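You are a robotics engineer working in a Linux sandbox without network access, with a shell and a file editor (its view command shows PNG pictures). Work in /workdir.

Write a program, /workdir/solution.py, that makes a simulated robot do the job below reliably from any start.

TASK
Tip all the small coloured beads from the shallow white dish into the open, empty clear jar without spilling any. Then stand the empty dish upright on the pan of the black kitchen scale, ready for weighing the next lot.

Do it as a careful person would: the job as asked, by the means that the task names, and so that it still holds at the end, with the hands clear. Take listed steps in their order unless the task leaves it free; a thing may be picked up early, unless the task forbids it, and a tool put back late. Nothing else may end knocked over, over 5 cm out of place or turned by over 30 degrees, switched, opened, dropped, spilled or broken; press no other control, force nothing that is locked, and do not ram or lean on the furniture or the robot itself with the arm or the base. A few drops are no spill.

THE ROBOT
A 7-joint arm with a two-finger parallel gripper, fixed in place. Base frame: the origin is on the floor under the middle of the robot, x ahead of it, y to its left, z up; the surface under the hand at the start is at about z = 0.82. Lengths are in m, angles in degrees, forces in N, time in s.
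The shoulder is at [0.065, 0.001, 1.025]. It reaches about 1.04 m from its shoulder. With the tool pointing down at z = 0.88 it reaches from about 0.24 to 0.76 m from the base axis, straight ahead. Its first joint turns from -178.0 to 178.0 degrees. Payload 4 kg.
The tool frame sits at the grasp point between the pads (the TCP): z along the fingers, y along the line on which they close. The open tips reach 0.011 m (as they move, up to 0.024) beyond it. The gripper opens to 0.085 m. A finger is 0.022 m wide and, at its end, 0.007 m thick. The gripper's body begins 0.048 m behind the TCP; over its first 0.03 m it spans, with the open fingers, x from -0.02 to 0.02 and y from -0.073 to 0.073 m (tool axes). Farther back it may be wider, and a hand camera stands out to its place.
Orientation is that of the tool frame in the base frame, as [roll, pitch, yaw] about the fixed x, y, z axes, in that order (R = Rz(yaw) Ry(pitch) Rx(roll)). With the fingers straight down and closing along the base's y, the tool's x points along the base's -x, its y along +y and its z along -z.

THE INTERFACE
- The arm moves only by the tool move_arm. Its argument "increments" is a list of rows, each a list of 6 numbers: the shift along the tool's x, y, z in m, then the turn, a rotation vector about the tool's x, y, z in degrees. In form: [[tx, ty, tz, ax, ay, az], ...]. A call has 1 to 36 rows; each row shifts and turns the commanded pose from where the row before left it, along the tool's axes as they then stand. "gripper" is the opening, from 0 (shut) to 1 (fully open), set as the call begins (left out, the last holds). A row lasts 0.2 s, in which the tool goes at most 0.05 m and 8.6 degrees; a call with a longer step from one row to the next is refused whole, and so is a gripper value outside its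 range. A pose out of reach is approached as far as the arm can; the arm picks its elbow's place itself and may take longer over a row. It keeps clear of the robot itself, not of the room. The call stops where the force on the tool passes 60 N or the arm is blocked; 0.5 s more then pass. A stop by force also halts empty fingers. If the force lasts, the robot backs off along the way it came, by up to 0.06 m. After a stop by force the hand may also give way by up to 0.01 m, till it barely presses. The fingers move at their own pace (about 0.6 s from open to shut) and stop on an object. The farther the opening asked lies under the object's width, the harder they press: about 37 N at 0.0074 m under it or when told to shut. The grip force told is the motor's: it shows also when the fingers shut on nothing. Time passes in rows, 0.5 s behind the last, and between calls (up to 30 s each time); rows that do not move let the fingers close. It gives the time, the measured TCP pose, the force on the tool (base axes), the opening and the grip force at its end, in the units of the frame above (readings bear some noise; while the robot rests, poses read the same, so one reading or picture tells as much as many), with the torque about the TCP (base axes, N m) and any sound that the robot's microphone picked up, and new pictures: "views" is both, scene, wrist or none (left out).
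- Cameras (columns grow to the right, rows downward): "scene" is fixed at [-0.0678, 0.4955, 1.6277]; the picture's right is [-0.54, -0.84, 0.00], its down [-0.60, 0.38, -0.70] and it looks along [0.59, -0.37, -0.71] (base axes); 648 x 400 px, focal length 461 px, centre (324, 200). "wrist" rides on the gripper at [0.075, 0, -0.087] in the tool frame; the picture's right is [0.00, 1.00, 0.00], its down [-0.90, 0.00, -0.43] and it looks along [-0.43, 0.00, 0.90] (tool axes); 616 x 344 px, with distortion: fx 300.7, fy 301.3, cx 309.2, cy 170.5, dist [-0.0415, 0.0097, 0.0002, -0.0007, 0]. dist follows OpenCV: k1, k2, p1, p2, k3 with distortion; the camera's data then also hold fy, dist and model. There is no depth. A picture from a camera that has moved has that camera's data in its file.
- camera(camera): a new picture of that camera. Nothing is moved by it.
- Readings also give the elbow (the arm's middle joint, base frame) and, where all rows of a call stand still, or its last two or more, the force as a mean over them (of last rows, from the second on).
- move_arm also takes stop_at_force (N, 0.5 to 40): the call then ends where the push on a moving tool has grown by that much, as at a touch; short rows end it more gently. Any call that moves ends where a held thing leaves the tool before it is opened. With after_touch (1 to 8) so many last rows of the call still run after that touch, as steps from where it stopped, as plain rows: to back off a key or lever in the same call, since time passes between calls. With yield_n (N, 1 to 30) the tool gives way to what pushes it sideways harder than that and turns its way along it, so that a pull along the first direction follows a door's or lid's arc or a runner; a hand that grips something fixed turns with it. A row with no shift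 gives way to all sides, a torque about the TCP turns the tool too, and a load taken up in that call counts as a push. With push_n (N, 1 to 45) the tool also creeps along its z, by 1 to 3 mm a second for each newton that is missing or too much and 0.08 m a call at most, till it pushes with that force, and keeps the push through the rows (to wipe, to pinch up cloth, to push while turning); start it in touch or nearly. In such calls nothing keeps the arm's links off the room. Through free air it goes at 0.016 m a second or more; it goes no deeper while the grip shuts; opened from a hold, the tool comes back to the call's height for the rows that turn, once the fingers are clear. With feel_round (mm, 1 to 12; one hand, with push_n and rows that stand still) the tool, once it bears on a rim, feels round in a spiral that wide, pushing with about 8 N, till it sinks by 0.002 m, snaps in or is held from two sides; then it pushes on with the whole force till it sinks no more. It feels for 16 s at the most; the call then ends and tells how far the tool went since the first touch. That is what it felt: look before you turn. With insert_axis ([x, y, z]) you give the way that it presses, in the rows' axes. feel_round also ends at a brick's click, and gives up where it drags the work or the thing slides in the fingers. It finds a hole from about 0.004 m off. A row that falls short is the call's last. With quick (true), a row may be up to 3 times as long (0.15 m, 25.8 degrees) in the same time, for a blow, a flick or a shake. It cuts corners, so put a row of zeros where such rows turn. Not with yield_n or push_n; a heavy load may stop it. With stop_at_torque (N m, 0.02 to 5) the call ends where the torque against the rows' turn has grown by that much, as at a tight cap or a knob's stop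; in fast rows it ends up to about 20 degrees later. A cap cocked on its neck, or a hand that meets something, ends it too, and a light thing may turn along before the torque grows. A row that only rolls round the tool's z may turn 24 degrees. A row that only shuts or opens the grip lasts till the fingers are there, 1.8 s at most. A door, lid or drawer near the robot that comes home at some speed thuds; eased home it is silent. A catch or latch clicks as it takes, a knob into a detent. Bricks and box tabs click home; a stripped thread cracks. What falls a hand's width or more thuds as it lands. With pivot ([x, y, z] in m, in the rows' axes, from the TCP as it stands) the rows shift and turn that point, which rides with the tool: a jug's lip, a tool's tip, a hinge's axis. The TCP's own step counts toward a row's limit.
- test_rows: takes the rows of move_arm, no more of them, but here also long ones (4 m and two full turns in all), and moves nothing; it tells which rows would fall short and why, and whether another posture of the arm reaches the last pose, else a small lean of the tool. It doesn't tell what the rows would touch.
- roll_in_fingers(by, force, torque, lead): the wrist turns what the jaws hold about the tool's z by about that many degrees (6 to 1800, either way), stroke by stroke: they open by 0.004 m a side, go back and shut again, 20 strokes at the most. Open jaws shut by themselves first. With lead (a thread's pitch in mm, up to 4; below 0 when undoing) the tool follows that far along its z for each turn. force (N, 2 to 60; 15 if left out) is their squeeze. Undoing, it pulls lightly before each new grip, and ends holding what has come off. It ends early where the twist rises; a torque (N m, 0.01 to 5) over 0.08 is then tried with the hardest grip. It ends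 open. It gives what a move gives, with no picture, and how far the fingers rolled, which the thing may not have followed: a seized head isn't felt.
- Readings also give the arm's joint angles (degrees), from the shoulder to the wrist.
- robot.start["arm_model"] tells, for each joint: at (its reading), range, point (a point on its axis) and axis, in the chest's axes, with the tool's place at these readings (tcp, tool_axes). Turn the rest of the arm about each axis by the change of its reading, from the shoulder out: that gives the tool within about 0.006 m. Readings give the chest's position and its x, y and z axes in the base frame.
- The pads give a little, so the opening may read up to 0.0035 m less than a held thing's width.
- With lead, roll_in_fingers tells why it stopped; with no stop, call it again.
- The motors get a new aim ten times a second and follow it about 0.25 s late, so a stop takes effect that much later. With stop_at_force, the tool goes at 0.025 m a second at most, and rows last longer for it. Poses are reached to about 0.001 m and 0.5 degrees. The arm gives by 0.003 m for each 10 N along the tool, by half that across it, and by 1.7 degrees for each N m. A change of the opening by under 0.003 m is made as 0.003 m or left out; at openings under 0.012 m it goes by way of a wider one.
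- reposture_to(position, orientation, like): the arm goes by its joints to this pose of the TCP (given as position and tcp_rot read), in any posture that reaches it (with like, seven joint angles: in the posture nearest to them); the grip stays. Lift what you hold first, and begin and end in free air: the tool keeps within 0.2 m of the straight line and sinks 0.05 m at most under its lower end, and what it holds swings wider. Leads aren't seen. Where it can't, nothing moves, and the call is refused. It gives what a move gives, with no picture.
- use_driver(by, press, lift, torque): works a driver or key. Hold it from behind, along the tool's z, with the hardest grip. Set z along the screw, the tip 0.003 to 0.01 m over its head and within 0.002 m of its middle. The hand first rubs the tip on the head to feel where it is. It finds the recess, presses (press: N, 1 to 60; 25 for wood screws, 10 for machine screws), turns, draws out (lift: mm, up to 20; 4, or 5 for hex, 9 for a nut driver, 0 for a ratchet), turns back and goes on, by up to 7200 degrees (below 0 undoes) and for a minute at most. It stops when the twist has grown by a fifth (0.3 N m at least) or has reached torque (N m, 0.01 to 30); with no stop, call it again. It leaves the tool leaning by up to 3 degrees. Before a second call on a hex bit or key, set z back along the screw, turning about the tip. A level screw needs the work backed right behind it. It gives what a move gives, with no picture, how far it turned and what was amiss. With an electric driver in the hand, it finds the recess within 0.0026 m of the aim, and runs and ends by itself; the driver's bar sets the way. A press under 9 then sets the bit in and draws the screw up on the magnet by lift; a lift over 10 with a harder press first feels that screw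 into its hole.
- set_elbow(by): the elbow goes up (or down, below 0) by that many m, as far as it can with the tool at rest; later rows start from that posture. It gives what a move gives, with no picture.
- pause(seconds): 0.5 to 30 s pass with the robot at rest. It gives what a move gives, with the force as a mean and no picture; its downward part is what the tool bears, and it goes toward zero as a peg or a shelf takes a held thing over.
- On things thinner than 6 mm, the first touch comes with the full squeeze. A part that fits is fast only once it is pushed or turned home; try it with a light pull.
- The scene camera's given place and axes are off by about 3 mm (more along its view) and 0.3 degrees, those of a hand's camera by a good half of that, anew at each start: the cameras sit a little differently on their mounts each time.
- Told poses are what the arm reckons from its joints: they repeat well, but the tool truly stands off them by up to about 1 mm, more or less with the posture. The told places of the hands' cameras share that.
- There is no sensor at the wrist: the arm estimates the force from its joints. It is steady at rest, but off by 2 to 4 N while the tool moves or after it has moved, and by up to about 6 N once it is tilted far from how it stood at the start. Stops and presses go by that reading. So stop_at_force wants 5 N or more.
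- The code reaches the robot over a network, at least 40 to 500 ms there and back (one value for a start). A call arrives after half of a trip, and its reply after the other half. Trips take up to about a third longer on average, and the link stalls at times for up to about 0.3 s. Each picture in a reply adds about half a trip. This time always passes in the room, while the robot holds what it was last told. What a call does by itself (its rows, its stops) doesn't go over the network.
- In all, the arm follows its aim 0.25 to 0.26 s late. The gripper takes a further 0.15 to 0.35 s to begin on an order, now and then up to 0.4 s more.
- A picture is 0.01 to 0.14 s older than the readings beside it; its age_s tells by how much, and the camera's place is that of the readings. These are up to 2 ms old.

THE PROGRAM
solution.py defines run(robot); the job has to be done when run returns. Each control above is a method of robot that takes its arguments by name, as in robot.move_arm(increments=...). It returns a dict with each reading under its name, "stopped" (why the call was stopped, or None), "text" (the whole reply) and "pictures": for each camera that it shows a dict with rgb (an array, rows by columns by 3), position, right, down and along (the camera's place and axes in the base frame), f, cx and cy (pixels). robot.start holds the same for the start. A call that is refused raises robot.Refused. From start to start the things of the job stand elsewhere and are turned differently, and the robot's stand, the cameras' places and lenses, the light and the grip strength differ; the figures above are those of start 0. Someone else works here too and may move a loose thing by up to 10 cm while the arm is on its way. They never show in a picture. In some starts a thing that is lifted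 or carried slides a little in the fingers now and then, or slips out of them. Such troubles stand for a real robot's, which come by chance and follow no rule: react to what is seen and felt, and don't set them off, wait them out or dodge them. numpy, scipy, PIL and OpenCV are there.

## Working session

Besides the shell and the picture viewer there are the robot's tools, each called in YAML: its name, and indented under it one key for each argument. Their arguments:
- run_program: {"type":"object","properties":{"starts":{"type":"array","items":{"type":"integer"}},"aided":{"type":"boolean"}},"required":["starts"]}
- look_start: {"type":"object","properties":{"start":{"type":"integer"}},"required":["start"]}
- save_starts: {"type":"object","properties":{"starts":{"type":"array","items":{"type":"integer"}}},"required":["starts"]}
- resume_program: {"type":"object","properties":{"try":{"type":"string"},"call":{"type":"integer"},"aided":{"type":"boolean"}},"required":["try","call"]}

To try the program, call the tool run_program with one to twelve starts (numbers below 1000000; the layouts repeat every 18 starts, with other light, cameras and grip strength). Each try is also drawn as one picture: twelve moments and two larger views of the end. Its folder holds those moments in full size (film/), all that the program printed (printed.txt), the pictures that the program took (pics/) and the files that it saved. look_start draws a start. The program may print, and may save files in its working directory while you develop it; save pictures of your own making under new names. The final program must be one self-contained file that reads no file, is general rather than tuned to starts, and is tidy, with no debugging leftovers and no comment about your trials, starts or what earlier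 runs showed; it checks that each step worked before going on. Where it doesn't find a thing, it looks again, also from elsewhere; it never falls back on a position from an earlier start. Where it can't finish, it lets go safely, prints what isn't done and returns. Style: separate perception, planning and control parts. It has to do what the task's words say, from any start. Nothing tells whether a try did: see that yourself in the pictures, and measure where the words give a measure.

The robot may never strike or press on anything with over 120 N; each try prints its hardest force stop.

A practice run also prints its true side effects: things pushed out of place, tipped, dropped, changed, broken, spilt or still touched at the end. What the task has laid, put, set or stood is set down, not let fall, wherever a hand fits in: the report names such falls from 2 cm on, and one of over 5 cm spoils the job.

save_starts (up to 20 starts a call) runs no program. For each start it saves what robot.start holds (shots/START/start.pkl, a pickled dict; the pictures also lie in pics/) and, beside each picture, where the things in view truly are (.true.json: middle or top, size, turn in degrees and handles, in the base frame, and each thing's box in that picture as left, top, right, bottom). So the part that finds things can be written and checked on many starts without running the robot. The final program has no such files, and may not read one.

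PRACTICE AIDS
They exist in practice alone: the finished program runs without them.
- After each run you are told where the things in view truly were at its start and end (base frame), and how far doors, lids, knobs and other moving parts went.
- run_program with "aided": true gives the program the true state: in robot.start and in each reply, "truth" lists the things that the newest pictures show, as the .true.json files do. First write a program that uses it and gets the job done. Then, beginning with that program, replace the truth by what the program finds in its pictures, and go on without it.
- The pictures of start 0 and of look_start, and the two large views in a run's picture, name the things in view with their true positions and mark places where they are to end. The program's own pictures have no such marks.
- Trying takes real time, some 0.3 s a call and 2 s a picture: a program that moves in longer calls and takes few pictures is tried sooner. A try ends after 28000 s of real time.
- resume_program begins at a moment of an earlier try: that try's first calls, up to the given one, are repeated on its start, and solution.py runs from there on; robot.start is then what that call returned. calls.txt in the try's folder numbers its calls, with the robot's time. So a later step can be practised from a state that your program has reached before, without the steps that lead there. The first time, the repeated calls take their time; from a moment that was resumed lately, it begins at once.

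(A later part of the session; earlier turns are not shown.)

```bash
cd /workdir && ls && wc -l src/*.py && cat src/a_head.py src/b_arm.py
```

```text
crops.py
dev
dump.py
m.png
m_scene0.png
m_scene1.png
m_wrist0.png
m_wrist1.png
mont.py
pics
runs
sheet.py
shots
solution.py
src
start0
  137 src/a_head.py
   62 src/b_arm.py
  344 src/c_see.py
  218 src/d_plan.py
   91 src/e_control.py
  247 src/f_job.py
   65 src/z_log.py
 1164 total
"""Tip the beads from the dish into the open jar, then stand the dish on the scale.

The dish is pinched by its wall, tipped about its lip over the jar's mouth and
set down on the pan.  Parts: geometry, perception, planning, control, the job.
Lengths are in m and angles in degrees; poses are 4 x 4 matrices.
"""
from dataclasses import dataclass, field, replace
from functools import partial

import cv2
import numpy as np
from scipy import ndimage
from scipy.optimize import least_squares
from scipy.spatial.transform import Rotation

# Sizes of the things. Heights count from the surface they stand on.
TABLE_Z = 0.82
DISH_RADIUS, DISH_HEIGHT = 0.0593, 0.040
DISH_PROFILE = ((0.0593, 0.0), (0.053, 0.020), (0.046, 0.031), (0.030, 0.040))  # radius, depth
WALL_LEAN = 21.5                     # of the dish's wall, from the dish's axis
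BEAD_RADIUS = 0.0055
JAR_RADIUS, JAR_HEIGHT = 0.032, 0.098
RING_RADIUS, RING_HEIGHT = 0.0255, 0.082   # the blue ring round the open jar's neck
LID_RADIUS, SHUT_JAR_HEIGHT = 0.027, 0.101
BOTTLE_RADIUS, BOTTLE_HEIGHT = 0.07, 0.27
SCALE_HALF, SCALE_HEIGHT = (0.110, 0.085), 0.018
PAN_OFFSET = 0.018                   # from the scale's middle, away from its display

# The robot. Its stand bears two posts: place (x, y), radius, height over the table.
MAX_OPENING, LINK_RADIUS = 0.085, 0.056
ROBOT_COLUMN, ROBOT_MAST = ((0.06, 0.0), 0.08, 0.28), ((-0.05, 0.17), 0.035, 1.0)

# How the fingers sit on the dish's wall: the depth of the pads' lowest corner under the rim, their slant
# within the wall (it keeps the wrist up in the pour), their lean and twist across it, their shift outward.
GRIP_SLANT = 40.0
SEAT = np.array([0.020, GRIP_SLANT, WALL_LEAN, 0.0, 0.0])

UP = np.array([0.0, 0.0, 1.0])


class Trouble(Exception):
    """A step of the job did not work."""


# ============================================================== geometry

def pose(rotation=np.eye(3), position=(0.0, 0.0, 0.0)):
    """Pose(s) from rotation matrices and positions; leading axes broadcast."""
    rotation, position = np.asarray(rotation, float), np.asarray(position, float)
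    out = np.zeros(np.broadcast_shapes(rotation.shape[:-2], position.shape[:-1]) + (4, 4))
    out[..., :3, :3], out[..., :3, 3], out[..., 3, 3] = rotation, position, 1.0
    return out


def shifted(frame, by):
    return pose(position=by) @ frame


def carried(frame, points):
    """Points given in a frame (or in each of several), in the frame's parent."""
    return np.asarray(points) @ np.swapaxes(frame[..., :3, :3], -1, -2) + frame[..., None, :3, 3]


def unit(vector):
    return vector / np.linalg.norm(vector, axis=-1, keepdims=True)


def wrapped(angle):
    return (angle + 180.0) % 360.0 - 180.0


def level(heading):
    """The horizontal unit vector(s) of that heading."""
    a = np.radians(heading)
    return np.stack([np.cos(a), np.sin(a), np.zeros_like(a)], -1)


def heading_of(vector):
    return np.degrees(np.arctan2(vector[..., 1], vector[..., 0]))


def at_height(xy, height):
    return np.array([xy[0], xy[1], TABLE_Z + height])


def spokes(count):
    return level(np.arange(count) * 360.0 / count)


def gap_between(a, b):
    """Distance and angle between two poses."""
    cosine = (np.einsum('...ij,...ij', a[..., :3, :3], b[..., :3, :3]) - 1) / 2
    return (np.linalg.norm(a[..., :3, 3] - b[..., :3, 3], axis=-1),
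            np.degrees(np.arccos(np.clip(cosine, -1, 1))))


def blend(a, b, part):
    """The pose(s) that lie that part of the straight way from a to b."""
    a, b = np.broadcast_arrays(a, b)
    turn = Rotation.from_matrix(np.swapaxes(a[..., :3, :3], -1, -2) @ b[..., :3, :3]).as_rotvec()
    return pose(a[..., :3, :3] @ Rotation.from_rotvec(turn * part).as_matrix(),
                a[..., :3, 3] + part * (b[..., :3, 3] - a[..., :3, 3]))


def dish_frame(centre, heading, tilt=0.0):
    """The dish's frame: origin in the middle of the rim, x toward the pouring lip, z its axis."""
    heading, tilt = np.broadcast_arrays(np.asarray(heading, float), np.asarray(tilt, float))
    angles = np.stack([heading, tilt], -1).reshape(-1, 2)
    turn = Rotation.from_euler('ZY', angles, degrees=True).as_matrix()
    return pose(turn.reshape(heading.shape + (3, 3)), centre)


def dish_outline(count=16):
    """Points on the dish's outside, in its frame."""
    return np.concatenate([spokes(count) * radius - UP * depth for radius, depth in DISH_PROFILE])


def wall_grip(side, seat=SEAT):
    """The grip (the tool's pose in the dish's frame) on the wall at the dish's x axis.

    The fingers slant clockwise for side 1 and the other way for side -1.
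    """
    depth, slant, lean, twist, shift = np.moveaxis(seat, -1, 0)[..., None]
    slant, lean = np.radians(slant), np.radians(lean)
    out, ahead = level(side * twist[..., 0]), level(side * (twist[..., 0] - 90))
    down_wall = -out * np.sin(lean) - UP * np.cos(lean)
    z = down_wall * np.cos(slant) + ahead * np.sin(slant)
    x = ahead * np.cos(slant) - down_wall * np.sin(slant)
    corner = 0.024 * np.cos(slant) + 0.011 * np.sin(slant)
    position = level(0.0) * (DISH_RADIUS - 0.0025 + shift) + down_wall * (depth - corner) - 0.006 * ahead
    return pose(np.stack([x, np.cross(z, x), z], -1), position)


def side_of(grip):
    return np.sign(np.cross(grip[:3, 0], grip[:3, 3])[2])



class ArmModel:
    """Kinematics and rough shape of the arm, for many postures at once."""

    # Balls round the hand: x, y, z in the tool frame and radius.
    FINGERS = np.array([[0, 0, 0.008, 0.020], [0, 0.022, -0.022, 0.022], [0, -0.022, -0.022, 0.022]])
    HAND = np.array([[0, 0.040, -0.058, 0.032], [0, -0.040, -0.058, 0.032], [0, 0, -0.085, 0.045],
                     [0, 0, -0.125, 0.048], [-0.045, 0, -0.105, 0.032], [0.080, 0, -0.097, 0.026],
                     [0.052, 0.025, -0.152, 0.030], [0.052, -0.025, -0.152, 0.030],
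                     [0, 0, -0.170, 0.050], [0, 0, -0.215, 0.050], [0, 0, -0.260, 0.054], [0, 0, -0.310, 0.066]])

    def __init__(self, start):
        model, chest = start['arm_model'], pose(np.transpose(start['chest axes']), start['chest position'])
        self.zero, self.limits = np.array(model['at']), np.array(model['range'])
        self.points = carried(chest, model['point'])
        self.axes = unit(np.array(model['axis']) @ chest[:3, :3].T)
        tool = chest @ pose(np.transpose(model['tool_axes']), model['tcp'])
        self.tool = pose(Rotation.from_matrix(tool[:3, :3]).as_matrix(), tool[:3, 3])
        self.twists = np.zeros((7, 4, 4))
        for twist, axis, point in zip(self.twists, self.axes, self.points):
            twist[:3, :3], twist[:3, 3] = np.cross(np.eye(3), axis), np.cross(point, axis)

    def forward(self, joints):
        """Tool poses, and a point on and the axis of each joint, for rows of joint angles."""
        angles = np.radians(joints - self.zero)[..., None, None]
        links = np.eye(4) + np.sin(angles) * self.twists + (1 - np.cos(angles)) * (self.twists @ self.twists)
        for k in range(1, 7):
            links[:, k] = links[:, k - 1] @ links[:, k]
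        points = np.einsum('nkij,kj->nki', links[..., :3, :3], self.points) + links[..., :3, 3]
        return links[:, 6] @ self.tool, points, np.einsum('nkij,kj->nki', links[..., :3, :3], self.axes)

    def track(self, joints, target):
        """Joint angles for the target poses as the arm picks them: near, and away from the joints' ends."""
        lever, (low, high) = 0.3, self.limits.T
        for swerve in (6.0, 0.0):
            tool, points, axes = self.forward(joints)
            spin = np.cross(tool[:, :3, :3], target[..., :3, :3], axis=-2).sum(-1) / 2
            error = np.concatenate([target[..., :3, 3] - tool[:, :3, 3], lever * spin], -1)
            jacobian = np.concatenate([np.cross(axes, tool[:, None, :3, 3] - points), lever * axes], -1)
            inverse = jacobian @ np.linalg.inv(np.swapaxes(jacobian, 1, 2) @ jacobian + 0.015 ** 2 * np.eye(6))
            joints = joints + np.degrees(np.einsum('nij,nj->ni', inverse, error))
            wish = 5 * (np.clip(joints, low + 15, high - 15) - joints)
            free = wish - np.einsum('nij,nkj,nk->ni', inverse, jacobian, wish)
            free *= np.minimum(1, swerve / (np.linalg.norm(free, axis=1, keepdims=True) + 1e-9))
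            joints = np.clip(joints + free, low, high)
        return joints

    def balls(self, joints):
        """Centres and radii of balls that cover the fingers (first), hand, wrist and forearm."""
        tool, points, axes = self.forward(joints)
        hand = np.vstack([self.FINGERS, self.HAND])
        elbow, wrist = points[:, 3], points[:, 5]
        housing = [wrist + side * 0.022 * axes[:, 5] for side in (-1, 1)]
        forearm = [wrist + part * (elbow - wrist) for part in np.linspace(0.2, 1, 5)]
        centres = np.concatenate([carried(tool, hand[:, :3]), np.stack(housing + forearm, 1)], 1)
        return centres, np.r_[hand[:, 3], [0.052] * 2, [LINK_RADIUS] * 4, 0.075]


    def upper_arm(self, joints):
        """Points along the upper arm's axis."""
        points = self.forward(joints)[1]
        return points[:, 1:2] + np.linspace(0.2, 1, 9)[:, None] * (points[:, 3:4] - points[:, 1:2])
```

```bash
cd /workdir && cat src/c_see.py
```

```text
# ============================================================ perception

class View:
    """A picture, balanced so that the table is about white, with its camera."""

    def __init__(self, picture):
        rgb = cv2.GaussianBlur(picture['rgb'].astype(np.float32), (0, 0), 0.7)
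        grey = rgb.mean(2)
        low, high = np.percentile(grey, [70, 95])
        self.rgb = rgb / np.median(rgb[(grey >= low) & (grey <= high)], axis=0)
        self.grey = self.rgb.mean(2)
        self.clear = np.ones(grey.shape, np.float32)
        self.origin = np.array(picture['position'], float)
        self.axes = Rotation.from_matrix([picture['right'], picture['down'], picture['along']]).as_matrix()
        self.focal = np.array([picture['f'], picture.get('fy', picture['f'])])
        self.middle = np.array([picture['cx'], picture['cy']]) - 0.5
        self.dist = np.array(picture.get('dist', np.zeros(5)), float)

    def project(self, points):
        """Pixels of base-frame points; points behind the camera land far outside."""
        local = (np.asarray(points) - self.origin) @ self.axes.T
        flat = np.clip(local[..., :2] / np.maximum(local[..., 2:], 1e-4), -2.5, 2.5)
        x, y = flat[..., 0], flat[..., 1]
        k1, k2, p1, p2, k3 = self.dist
        r2 = x * x + y * y
        gain = 1 + r2 * (k1 + r2 * (k2 + r2 * k3))
        bent = np.stack([x * gain + 2 * p1 * x * y + p2 * (r2 + 2 * x * x),
                         y * gain + p1 * (r2 + 2 * y * y) + 2 * p2 * x * y], -1)
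        return bent * self.focal + self.middle

    def steepness(self, point):
        """The angle under the horizon at which the camera sees a point."""
        return np.degrees(np.arcsin(unit(self.origin - point)[2]))

    @staticmethod
    def read(image, pixels):
        """The image's values at the pixels; zero outside."""
        return ndimage.map_coordinates(image, [pixels[..., 1], pixels[..., 0]], order=1)

    def shows(self, pixels):
        return self.read(self.clear, pixels) > 0.99

    def hull(self, points):
        """Mask of the convex shape that the points span."""
        mask = np.zeros(self.grey.shape, np.uint8)
        cv2.fillConvexPoly(mask, cv2.convexHull(np.round(self.project(points)).astype(np.int32)), 1)
        return mask > 0

    def hide(self, points):
        self.clear[self.hull(points)] = 0

    def hide_ball(self, centre, radius):
        self.hide(centre + radius * spokes(12) @ self.axes)

    def hide_fingers(self, tool, opening):
        tip = 0.025 - 0.013 * (opening / MAX_OPENING) ** 2
        for side in (-1, 1):
            for half, corners in ((0.012, [(-0.001, 0), (0.009, 0), (-0.001, -0.045), (0.012, -0.045)]),
                                  (0.014, [(0.005, -0.014), (0.015, -0.020), (0.020, -0.050), (0.005, -0.050)]),
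                                  (0.018, [(0.003, -0.040), (0.022, -0.038), (0.050, -0.085), (0.003, -0.085)])):
                self.hide(carried(tool, [[x, side * (opening / 2 + y), tip + z]
                                         for x in (-half, half) for y, z in corners]))

    def tint(self, weights):
        """A colour difference (weights of red, green, blue), freed of the brightness."""
        return self.rgb @ np.float32(weights) / (self.grey + 0.15)

    def blueness(self):
        """Positive for the ring's blue alone: zero for grey, teal and violet."""
        return 2.4 * np.maximum(np.minimum(self.tint((0, -1, 1)), self.tint((-1, 1, 0))), 0)

    def colourfulness(self):
        smooth = cv2.GaussianBlur(self.rgb, (0, 0), 0.8)
        return np.ptp(smooth, axis=2) / (self.grey + 0.15)


class Raster:
    """A square of points in a horizontal plane; rows go with x, columns with y."""

    def __init__(self, centre, half, step, height):
        self.step = step
        ticks = np.arange(-round(half / step), round(half / step) + 1) * step
        x, y = np.meshgrid(centre[0] + ticks, centre[1] + ticks, indexing='ij')
        self.points = np.stack([x, y, np.full_like(x, TABLE_Z + height)], -1)
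        self.reachable = (np.hypot(x, y) > 0.28) & (np.hypot(x, y) < 1.0)

    def sample(self, view, image):
        """The image as it lies on the plane, and where the view shows it."""
        pixels = view.project(self.points)
        return view.read(image, pixels), view.shows(pixels)

    def moved(self, array, by):
        """The array's values at that offset from each point."""
        i, j = np.round(np.asarray(by[:2]) / self.step)
        return cv2.warpAffine(np.asarray(array, np.float32), np.float32([[1, 0, -j], [0, 1, -i]]),
                              array.shape[::-1], flags=cv2.INTER_NEAREST)

    def best(self, score):
        """Place (x, y) and value of the highest score."""
        index = np.unravel_index(np.argmax(np.where(self.reachable, score, -np.inf)), score.shape)
        return self.points[index][:2], float(score[index])


def trace_circle(view, frame, radius, reach, response):
    """Looks across a circle's picture for the peak of a response.

    Gives the spokes for which it found one, the peaks' pixels, the picture's
    outward normals there and the peaks' heights.
    """
    out = spokes(90)
    pixels = view.project(carried(frame, out * radius))
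    along = unit(np.roll(pixels, -1, 0) - np.roll(pixels, 1, 0))
    normals = along[:, ::-1] * [1, -1]
    normals *= np.sign(np.sum(normals * (pixels - pixels.mean(0))))
    offsets = np.arange(-reach - 2, reach + 2.01, 0.25)
    across = pixels[:, None] + offsets[:, None] * normals[:, None]
    values = response(across, normals, along)
    peak = np.argmax(values[:, 8:-8], 1) + 8
    rows = np.arange(len(out))
    seen = view.shows(across).all(1)
    return out[seen], across[rows, peak][seen], normals[seen], values[rows, peak][seen]


def edge_response(view):
    """Response to a step in brightness, either way."""
    image = np.log(view.grey + 0.1)

    def response(across, normals, along):
        profile = np.mean([view.read(image, across + k * along[:, None]) for k in (-2, -1, 0, 1, 2)], 0)
        return np.abs(ndimage.gaussian_filter1d(profile, 2.5, axis=1, order=1, mode='nearest')) * 4
    return response


def band_response(view, width):
    """Response to the middle of a blue band about that many pixels wide."""
    image = np.minimum(view.blueness(), 0.5)

    def response(across, normals, along):
        def blue(offset):
            profile = view.read(image, across + offset * normals[:, None])
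            return ndimage.gaussian_filter1d(profile, 1.3 * width, axis=1, mode='nearest')
        return blue(0) - np.maximum(blue(-1.5 * width), blue(1.5 * width))
    return response


def fit_circle(view, place, start, spread, radius, response, floor, reaches):
    """Fits the parameters of place(), the circle's frame, to the picture.

    The spread tells how far each parameter is expected to lie from its start.
    Gives them and the part of the whole circle that the picture bears out.
    """
    values, support = np.array(start, float), 0.0
    for reach in reaches:
        out, pixels, normals, strength = trace_circle(view, place(values), radius, reach, response)
        weight = np.sqrt(np.clip(strength / floor - 1, 0, 1))
        if np.count_nonzero(weight) < 12:
            return values, 0.0

        def misses(trial):
            return np.sum((view.project(carried(place(trial), out * radius)) - pixels) * normals, 1)

        values = least_squares(lambda trial: np.r_[weight * misses(trial), (trial - start) / spread],
                               values, loss='soft_l1', f_scale=0.7, x_scale=spread).x
        support = np.count_nonzero((weight > 0) & (np.abs(misses(values)) < 1.5)) / 90
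    return values, support


def find_jar(view, near, half):
    """The open jar (x, y), by the blue ring round its neck, or None."""
    raster = Raster(near, half + 0.04, 0.0015, RING_HEIGHT)
    blue, shown = raster.sample(view, view.blueness())
    score, cover = np.zeros((2, *blue.shape), np.float32)
    for out in spokes(32):
        inside, on, outside = (raster.moved(blue, out * (RING_RADIUS + d)) for d in (-0.009, 0, 0.009))
        beside = np.maximum(inside, outside)
        counts = raster.moved(shown, out * RING_RADIUS) * (beside < 0.25) / 32
        score += counts * np.clip((on - beside) / 0.15, 0, 1)
        cover += counts
    centre, value = raster.best(score / np.maximum(cover, 0.6))
    if value < 0.55:
        return None
    width = 0.004 * view.focal[0] / np.linalg.norm(at_height(centre, RING_HEIGHT) - view.origin) + 0.5
    centre, support = fit_circle(view, lambda xy: pose(position=at_height(xy, RING_HEIGHT)), centre,
                                 np.full(2, 0.01), RING_RADIUS, band_response(view, width), 0.05, (4, 3))
    return centre if support > 0.3 else None


def find_dish(view, near, half, base=0.0):
    """The dish (x, y) standing upright at that height, by its round rim, or None."""
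    raster = Raster(near, half + 0.07, 0.002, base + DISH_HEIGHT)
    grey, shown = raster.sample(view, np.log(view.grey + 0.1))
    shown = ndimage.binary_erosion(shown, iterations=3)
    crisp = grey - ndimage.gaussian_filter(grey, 2.0)   # shadows have soft edges
    slope = [ndimage.gaussian_filter(crisp, 0.8, order=order) * shown for order in ((1, 0), (0, 1))]
    score, cover = np.zeros((2, *grey.shape), np.float32)
    for out in spokes(48):
        radial = np.abs(out[0] * slope[0] + out[1] * slope[1])
        round_about = np.abs(out[0] * slope[1] - out[1] * slope[0])
        edge = np.clip((radial - 2 * round_about) / 0.008, -0.5, 1) + 0.5 * np.minimum(radial, 0.3)
        score += raster.moved(edge, out * (DISH_RADIUS - 0.0005)) / 48
        cover += raster.moved(shown, out * (DISH_RADIUS - 0.0005)) / 48
    centre, value = raster.best(score / np.maximum(cover, 0.75))
    if value < 0.62:
        return None
    centre, support = fit_circle(view, lambda xy: pose(position=at_height(xy, base + DISH_HEIGHT)), centre,
                                 np.full(2, 0.01), DISH_RADIUS, edge_response(view), 0.008, (4, 3, 2))
    return centre if support > 0.35 else None


SEAT_SPREAD = np.array([0.006, 10.0, 3.0, 3.0, 0.001])      # how far the seat may lie from the planned one
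SLIP_SPREAD = np.array([0.003, 5.0, 2.0, 2.0, 0.0007])       # and how much one slide may change it


def find_seat(view, tool, side, last):
    """How the held dish sits between the pads, by its outline, and how well the picture bears that out."""
    def outline(seat):
        return view.project(carried(tool @ np.linalg.inv(wall_grip(side, seat)), spokes(120) * RR - UP * DD))

    random, seat, image = np.random.default_rng(0), last, np.log(view.grey + 0.1)
    offsets = np.arange(-40, 40.1, 0.5)
    for width in (1.0, 0.3):
        pixels = outline(seat)
        along = unit(np.roll(pixels, -1, 0) - np.roll(pixels, 1, 0))
        normals = along[:, ::-1] * [1, -1]
        normals *= np.sign(np.sum(normals * (pixels - pixels.mean(0))))
        across = pixels[:, None] + offsets[:, None] * normals[:, None]
        profile = np.mean([view.read(image, across + k * along[:, None]) for k in range(-3, 4)], 0)
        sharp, soft = (ndimage.gaussian_filter1d(profile, sigma, order=1, mode='nearest') for sigma in (1.6, 6))
        edge = np.abs(ndimage.gaussian_filter1d(sharp - soft, 0.7, axis=0, mode='wrap'))
        shown = ndimage.minimum_filter1d(view.shows(across), 13)
        evidence = np.minimum(np.log1p((edge / (2 * np.median(edge[shown]))) ** 2), CAP)
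        evidence = np.where(shown, evidence - OUT * np.roll(evidence, -7, 1), 0)[shown[:, 60:100].any(1)]
        slopes = np.sum((outline(seat + 0.1 * np.diag(SLIP_SPREAD)) - pixels) * normals, 2)[:, shown[:, 60:100].any(1)] / 0.1
        mean, spread = np.zeros(5), width * np.eye(5)
        for count in (30000, 4000, 4000, 2000):
            steps = np.vstack([np.zeros(5), mean + random.standard_normal((count, 5)) @ spread])
            cells = np.clip(np.round((steps @ slopes - offsets[0]) / 0.5).astype(int), 0, len(offsets) - 1)
            fit = evidence[np.arange(len(evidence)), cells].sum(1)
            trials = seat + steps * SLIP_SPREAD
            merit = (fit - W1 * np.sum(((trials - SEAT) / SEAT_SPREAD) ** 2, 1)
                     - W2 * np.log1p(np.sum(((trials - last) / SLIP_SPREAD) ** 2, 1) / 0.5))
            best = np.argsort(-merit)[:40]
            mean, spread = steps[best[0]], np.linalg.cholesky(np.cov(steps[best].T) + 1e-4 * np.eye(5)).T * 0.7
        seat = trials[best[0]]
    return seat, fit[best[0]] / len(evidence)


CAP,OUT,W1,W2,RR,DD=3.0,0.3,2.0,4.0,0.0593,0.0


def regripped(grip, seat):
    """The grip for that seat, with the dish's frame turned as little as may be."""
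    before, now = np.linalg.inv(grip), np.linalg.inv(wall_grip(side_of(grip), seat))
    swing = Rotation.align_vectors([now[:3, 2]], [before[:3, 2]])[0].as_matrix()
    return np.linalg.inv(pose(swing @ before[:3, :3], now[:3, 3]))


def beads_in(view, dish):
    """Whether the picture shows any bead inside the dish, given the dish's frame."""
    inside = view.hull(carried(dish, spokes(48) * (DISH_RADIUS - 0.001))) & (view.clear > 0)
    size = np.pi * (BEAD_RADIUS * view.focal[0] / np.linalg.norm(dish[:3, 3] - view.origin)) ** 2
    patches, count = ndimage.label(ndimage.binary_opening((view.colourfulness() > 0.16) & inside, iterations=2))
    return count > 0 and np.bincount(patches.ravel())[1:].max() > 0.25 * size


def scale_template(heading, step):
    """Weights for darkness: the scale's top is dark, its display and what is round it are not."""
    ticks = np.arange(-round(0.16 / step), round(0.16 / step) + 1) * step
    x, y = np.meshgrid(ticks, ticks, indexing='ij')
    c, s, _ = level(heading)
    along, across, corner = c * x + s * y, c * y - s * x, 0.02
    over = np.stack([np.abs(along) - SCALE_HALF[0] + corner, np.abs(across) - SCALE_HALF[1] + corner])
    outside = np.linalg.norm(np.maximum(over, 0), axis=0) + np.minimum(over.max(0), 0) - corner
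    weights = np.where(outside < 0, 1.0, -1.0) * np.minimum(np.abs(outside) / step, 1) * (outside < 0.03)
    weights[(np.abs(along + 0.083) < 0.012) & (np.abs(across) < 0.028)] = -3
    return np.float32(weights / np.abs(weights).sum())


def find_scale(view, near, half):
    """The middle (x, y) of the scale's pan, or None."""
    dark = np.where(view.tint((1, 0, -1)) > 0.18, -1, np.clip((0.42 - view.grey) / 0.08, -1, 1))
    centre, headings = near, np.arange(0, 360, 10)
    for step, reach in ((0.005, half), (0.002, 0.015)):
        raster = Raster(centre, reach + 0.17, step, SCALE_HEIGHT)
        evidence = np.float32(np.multiply(*raster.sample(view, dark)))
        fits = [(*raster.best(cv2.filter2D(evidence, -1, scale_template(h, step), borderType=cv2.BORDER_CONSTANT)), h)
                for h in headings]
        centre, value, heading = max(fits, key=lambda fit: fit[1])
        headings = heading + np.arange(-6, 6.1, 1.5)
    return centre + PAN_OFFSET * level(heading)[:2] if value > 0.5 else None


def find_shut_jar(view, near, half):
    """The shut jar (x, y), by its pink lid, or None."""
    raster = Raster(near, half, 0.003, SHUT_JAR_HEIGHT - 0.004)
    pink, shown = raster.sample(view, np.minimum(view.tint((1, -1, 0)) - 0.45, view.tint((0, -1, 1)) - 0.1))
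    evidence = np.float32(np.where(pink > 0, 1, -0.5) * shown)
    size = 2 * round(LID_RADIUS / raster.step) + 1
    disc = np.float32(cv2.getStructuringElement(cv2.MORPH_ELLIPSE, (size, size)))
    centre, value = raster.best(cv2.GaussianBlur(cv2.filter2D(evidence, -1, disc / disc.sum()), (0, 0), 1))
    return centre if value > 0.25 else None


def find_bottle(views, near, half):
    """The spray bottle (x, y), as the upright line through its teal label and neck, or None."""
    score = 0
    for view in views:
        teal = (view.tint((-1, 1, 0)) > 0.35) & (np.abs(view.tint((0, 1, -1))) < 0.22)
        teal = cv2.morphologyEx(np.float32(teal), cv2.MORPH_OPEN, np.ones((2, 2)))
        for height in (0.04, 0.06, 0.08, 0.10, 0.12, 0.20, 0.22, 0.24):
            raster = Raster(near, half, 0.004, height)
            there, shown = raster.sample(view, teal)
            score = score + np.minimum(ndimage.uniform_filter(there * shown, 12) / 0.15, 1)
    centre, value = raster.best(ndimage.gaussian_filter(score, 2))
    return centre if value > 2 else None


def find_table_edges(views, things):
    """The table's back edge and right end, along which the walls run: (outward normal, offset)."""
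    middle = np.mean(things, 0)
    raster = Raster(middle, 0.7, 0.004, 0.0)
    slopes = []
    for view in views:
        grey, shown = raster.sample(view, np.log(view.grey + 0.1))
        shown = ndimage.binary_erosion(shown & (ndimage.maximum_filter(grey, 7) > np.log(0.7)), iterations=3)
        slope = np.stack([ndimage.gaussian_filter(grey, 1.2, order=order) for order in ((1, 0), (0, 1))], -1)
        keep = shown & (np.linalg.norm(slope, axis=-1) > 0.008)
        slopes.append((raster.points[keep][:, :2], unit(slope[keep])))
    points, brighter = (np.concatenate(part) for part in zip(*slopes))

    def strongest(heading):
        normal = level(heading)[:2]
        beyond = max(np.dot(things, normal)) + 0.02
        offsets = points[brighter @ normal < -0.96] @ normal
        votes, edges = np.histogram(offsets, beyond + np.arange(0, 0.5, 0.004))
        votes = ndimage.uniform_filter1d(votes.astype(float), 3)
        first = int(np.argmax(votes >= 0.7 * votes.max()))
        offset = edges[first] + 0.004 if votes.max() > 25 else beyond + 0.12
        return votes.max(), heading, (normal, offset)

    _, heading, back = max((strongest(h) for h in heading_of(middle) + np.arange(-60, 61)), key=lambda e: e[0])
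    return [back, strongest(heading - 90)[2]]
```

```bash
cd /workdir && cat src/d_plan.py
```

```text
# ============================================================== planning
#
# A stance is the held dish's x, y, z, heading and tilt. A leg is a function
# from 0..1 to a tool pose. Both may stand for many candidates at once.

BEARINGS = (90.0, 112.5, 135.0)   # of the fingers, round the rim from the pouring lip
CARRY_HEIGHT = 0.185    # of the rim's middle over the table
CARRY_TILT = 45.0       # the hand is about upright, so that it can turn any way
READY_TILT = 62.0       # the beads have gathered at the wall but cannot leave
FULL_TILT = 150.0
LIP_SETBACK = 0.007     # of the lip from the jar's axis; the beads fall a little ahead of it
LIP_HEIGHTS = ((READY_TILT, 73.0, 85.0), (0.030, 0.010, 0.001))   # over the jar, by tilt
HEADROOM = 0.038        # of the hand over the table, for the flat things that lie there
CAMERA_IN_TOOL = pose(Rotation.from_euler('YZ', (-25.5, 90), degrees=True).as_matrix(), (0.075, 0, -0.087))


@dataclass
class Room:
    """Where the things (x, y) and the walls were last seen."""
    dish: np.ndarray = None
    dish_base: float = 0.0
    jar: np.ndarray = None
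    pan: np.ndarray = None
    shut_jar: np.ndarray = None
    bottle: np.ndarray = None
    walls: list = field(default_factory=list)

    def clearance(self, points, radii=0.0, with_jar=True):
        """Least distance of each row of balls from the walls, the tall things and the robot's stand."""
        posts = [(self.shut_jar, JAR_RADIUS, SHUT_JAR_HEIGHT), (self.bottle, BOTTLE_RADIUS, BOTTLE_HEIGHT),
                 (self.jar if with_jar else None, JAR_RADIUS, JAR_HEIGHT), ROBOT_COLUMN, ROBOT_MAST]
        gaps = [offset - points[..., :2] @ normal for normal, offset in self.walls]
        gaps += [gap_to_post(points, *post) for post in posts if post[0] is not None]
        return (np.min(gaps, 0) - radii).min(-1)


def gap_to_post(points, centre, radius, height):
    beside = np.linalg.norm(points[..., :2] - centre, axis=-1) - radius
    return np.hypot(np.maximum(beside, 0), np.maximum(points[..., 2] - TABLE_Z - height, 0))


def with_lip(grip, bearing):
    """The same hold, with the dish's frame turned so that its lip lies that far ahead of the fingers."""
    return dish_frame((0, 0, 0), side_of(grip) * bearing - heading_of(grip[:3, 3] + 0.01 * grip[:3, 2])) @ grip


def backed_off(tool, distance):
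    """The tool drawn straight up the wall that it pinches."""
    slant = np.radians(GRIP_SLANT)
    return tool @ pose(position=distance * np.array([np.sin(slant), 0, -np.cos(slant)]))


def stance(centre, heading, tilt=0.0):
    centre = np.asarray(centre)
    return np.stack(np.broadcast_arrays(centre[..., 0], centre[..., 1], centre[..., 2], heading, tilt), -1)


def stance_of(tool, grip):
    dish = tool @ np.linalg.inv(grip)
    heading = heading_of(dish[..., :3, 1]) - 90
    tilt = np.degrees(np.arctan2(np.sum(dish[..., :3, 2] * level(heading), -1), dish[..., 2, 2]))
    return stance(dish[..., :3, 3], heading, tilt)


def holding(where, grip):
    return dish_frame(where[..., :3], where[..., 3], where[..., 4]) @ grip


def waiting_stance(spot, heading):
    """The dish carried toward a spot, as far as the upright hand reaches with ease."""
    return stance(at_height(spot * min(1, 0.55 / np.linalg.norm(spot)), CARRY_HEIGHT), heading, CARRY_TILT)


def pouring_stance(jar, heading, tilt, grip, lift=0.0):
    """The dish tipped with its lip close over the jar's mouth, or as high as the hand needs."""
    lip = at_height(jar, JAR_HEIGHT + lift + np.interp(tilt, *LIP_HEIGHTS)) - LIP_SETBACK * level(heading)
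    where = stance(lip - DISH_RADIUS * dish_frame((0, 0, 0), heading, tilt)[..., :3, 0], heading, tilt)
    lowest = (carried(holding(where, grip), ArmModel.HAND[:, :3])[..., 2] - ArmModel.HAND[:, 3]).min(-1)
    where[..., 2] += np.maximum(TABLE_Z + HEADROOM + 0.003 - lowest, 0)
    return where


def straight(a, b):
    return lambda part: blend(a, b, part)


def carrying(a, b, grip):
    return lambda part: holding(a + part * (b - a), grip)


def tipping(jar, heading, tilt_a, tilt_b, grip, lift=0.0):
    return lambda part: holding(pouring_stance(jar, heading, tilt_a + part * (tilt_b - tilt_a), grip, lift), grip)


def approach_legs(grasp):
    """From high over the dish down to the grasp."""
    near = backed_off(grasp, 0.05)
    return straight(shifted(near, 0.10 * UP), near), straight(near, grasp)


def legs_to_jar(start, jar, heading, grip):
    """Tilt the dish where it is, turn it on the way, and bring it over the jar."""
    tilted, waiting = stance(start[..., :3], start[..., 3], CARRY_TILT), waiting_stance(jar, heading)
    return (carrying(start, tilted, grip), carrying(tilted, waiting, grip),
            carrying(waiting, pouring_stance(jar, heading, READY_TILT, grip), grip))


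class Trial:
    """Plays legs through on the arm's model for many candidates, and rates them."""

    def __init__(self, model, room, joints, count):
        self.model, self.room = model, room
        self.joints = np.tile(joints, (count, 1))
        self.margin = np.full(count, np.inf)      # to the joints' ends
        self.clearance = np.full(count, np.inf)   # to walls and things
        self.headroom = np.full(count, np.inf)    # over the table
        self.miss = np.zeros(count)
        self.travel = np.zeros(count)
        self.poses = []

    def play(self, leg, steps, grip=None, at_jar=False):
        fingers, (low, high) = len(self.model.FINGERS), self.model.limits.T
        for step in range(1, steps + 1):
            target = np.broadcast_to(leg(step / steps), (len(self.joints), 4, 4))
            joints = self.model.track(self.joints, target)
            self.travel += np.abs(joints - self.joints).max(1)
            self.joints = joints
            self.margin = np.minimum(self.margin, np.minimum(joints - low, high - joints).min(1))
            distance, angle = gap_between(self.model.forward(joints)[0], target)
            self.miss = np.maximum(self.miss, distance + 0.003 * angle)
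            centres, radii = self.model.balls(joints)
            upper_arm = gap_to_post(self.model.upper_arm(joints), *ROBOT_MAST).min(1) - LINK_RADIUS
            self.clearance = np.min([self.clearance, self.room.clearance(centres, radii), upper_arm], 0)
            self.headroom = np.minimum(self.headroom, (centres[..., 2] - radii - TABLE_Z)[:, fingers:].min(1))
            if grip is not None:
                dish = carried(target @ np.linalg.inv(grip), dish_outline())
                self.clearance = np.minimum(self.clearance, self.room.clearance(dish, -0.015, not at_jar))
            self.poses.append(target)
        return self

    def options(self, choices, cost=0.0):
        """The workable candidates, best first."""
        merit = (np.minimum(self.margin / 20, 1) + 2 * np.minimum(self.clearance / 0.05, 1)
                 - self.travel / 800 - cost)
        works = (self.margin > 3) & (self.clearance > 0.006) & (self.headroom > HEADROOM - 0.012) & (self.miss < 0.006)
        return [Option(choices[k], merit[k], self.joints[k], [poses[k] for poses in self.poses])
                for k in np.argsort(-merit) if works[k]]


@dataclass
class Option:
    """A workable choice, with the joint angles at its end and the tool's poses on the way."""
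    choice: object
    merit: float
    joints: np.ndarray
    route: list


def combinations(*choices):
    return [grid.ravel() for grid in np.meshgrid(*choices, indexing='ij')]


def looking_at(target, distance, swing, steep):
    """The tool pose that aims the hand's camera at the target, that steeply and swung about it."""
    camera = dish_frame(target, heading_of(target) + swing, steep) @ pose(
        [[0, 0, 1], [-1, 0, 0], [0, -1, 0]], (-distance, 0, 0))
    return camera @ np.linalg.inv(CAMERA_IN_TOOL)


def plan_look(model, room, tool, joints, target, distance):
    """Tool poses from which the hand's camera sees the target from above."""
    swing, steep = combinations(np.arange(-90.0, 91.0, 30.0), (90.0, 78.0, 66.0, 54.0))
    goal = looking_at(target, distance, swing, steep)
    trial = Trial(model, room, joints, len(goal)).play(straight(tool, goal), 14)
    return trial.options(goal, (90 - steep) / 60 + np.abs(swing) / 150)


def plan_pick(model, room, tool, joints, to_pour):
    """Choices (grip, heading) for taking the dish, rated together with the pour that may follow."""
    options, heading = [], np.arange(-180.0, 180.0, 7.5)
    for grip in (wall_grip(1), wall_grip(-1)):
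        standing = stance(at_height(room.dish, room.dish_base + DISH_HEIGHT), heading)
        lifted = stance(at_height(room.dish, CARRY_HEIGHT), heading)
        down, close_in = approach_legs(holding(standing, grip))
        trial = Trial(model, room, joints, len(heading)).play(straight(tool, down(0.0)), 16)
        trial.play(down, 2).play(close_in, 2).play(carrying(standing, lifted, grip), 3, grip)
        for option in trial.options([(grip, h) for h in heading])[:3]:
            sequels = plan_pour(model, room, option.route[-1], option.joints, grip) if to_pour else [option]
            if sequels:
                option.merit += sequels[0].merit
                options.append(option)
    return sorted(options, key=lambda option: -option.merit)


def plan_pour(model, room, tool, joints, grip):
    """Choices (grip, starting stance, heading) for the pour, with the dish held level."""
    bearing, turn = combinations(BEARINGS, np.arange(-240.0, 241.0, 10.0))
    grip = with_lip(grip, bearing)
    start = stance_of(tool, grip)
    heading = start[:, 3] + turn
    trial = Trial(model, room, joints, len(heading))
    for leg, steps in zip(legs_to_jar(start, room.jar, heading, grip), (5, 20, 5)):
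        trial.play(leg, steps, grip)
    trial.play(tipping(room.jar, heading, READY_TILT, FULL_TILT, grip), 16, grip, at_jar=True)
    return trial.options(list(zip(grip, start, heading)), (135 - bearing) / 150)


def plan_set_down(model, room, joints, start, grip, spot, base):
    """Headings at which the held dish can be stood on a spot and the hand drawn away."""
    heading = start[3] + np.arange(-200.0, 201.0, 10.0)
    over, down = stance(at_height(spot, CARRY_HEIGHT), heading), stance(at_height(spot, base + DISH_HEIGHT), heading)
    trial = Trial(model, room, joints, len(heading))
    trial.play(carrying(start, over, grip), 20, grip).play(carrying(over, down, grip), 3, grip)
    for leg in approach_legs(holding(down, grip))[::-1]:
        trial.play(straight(leg(1.0), leg(0.0)), 2)
    return trial.options(heading)
```

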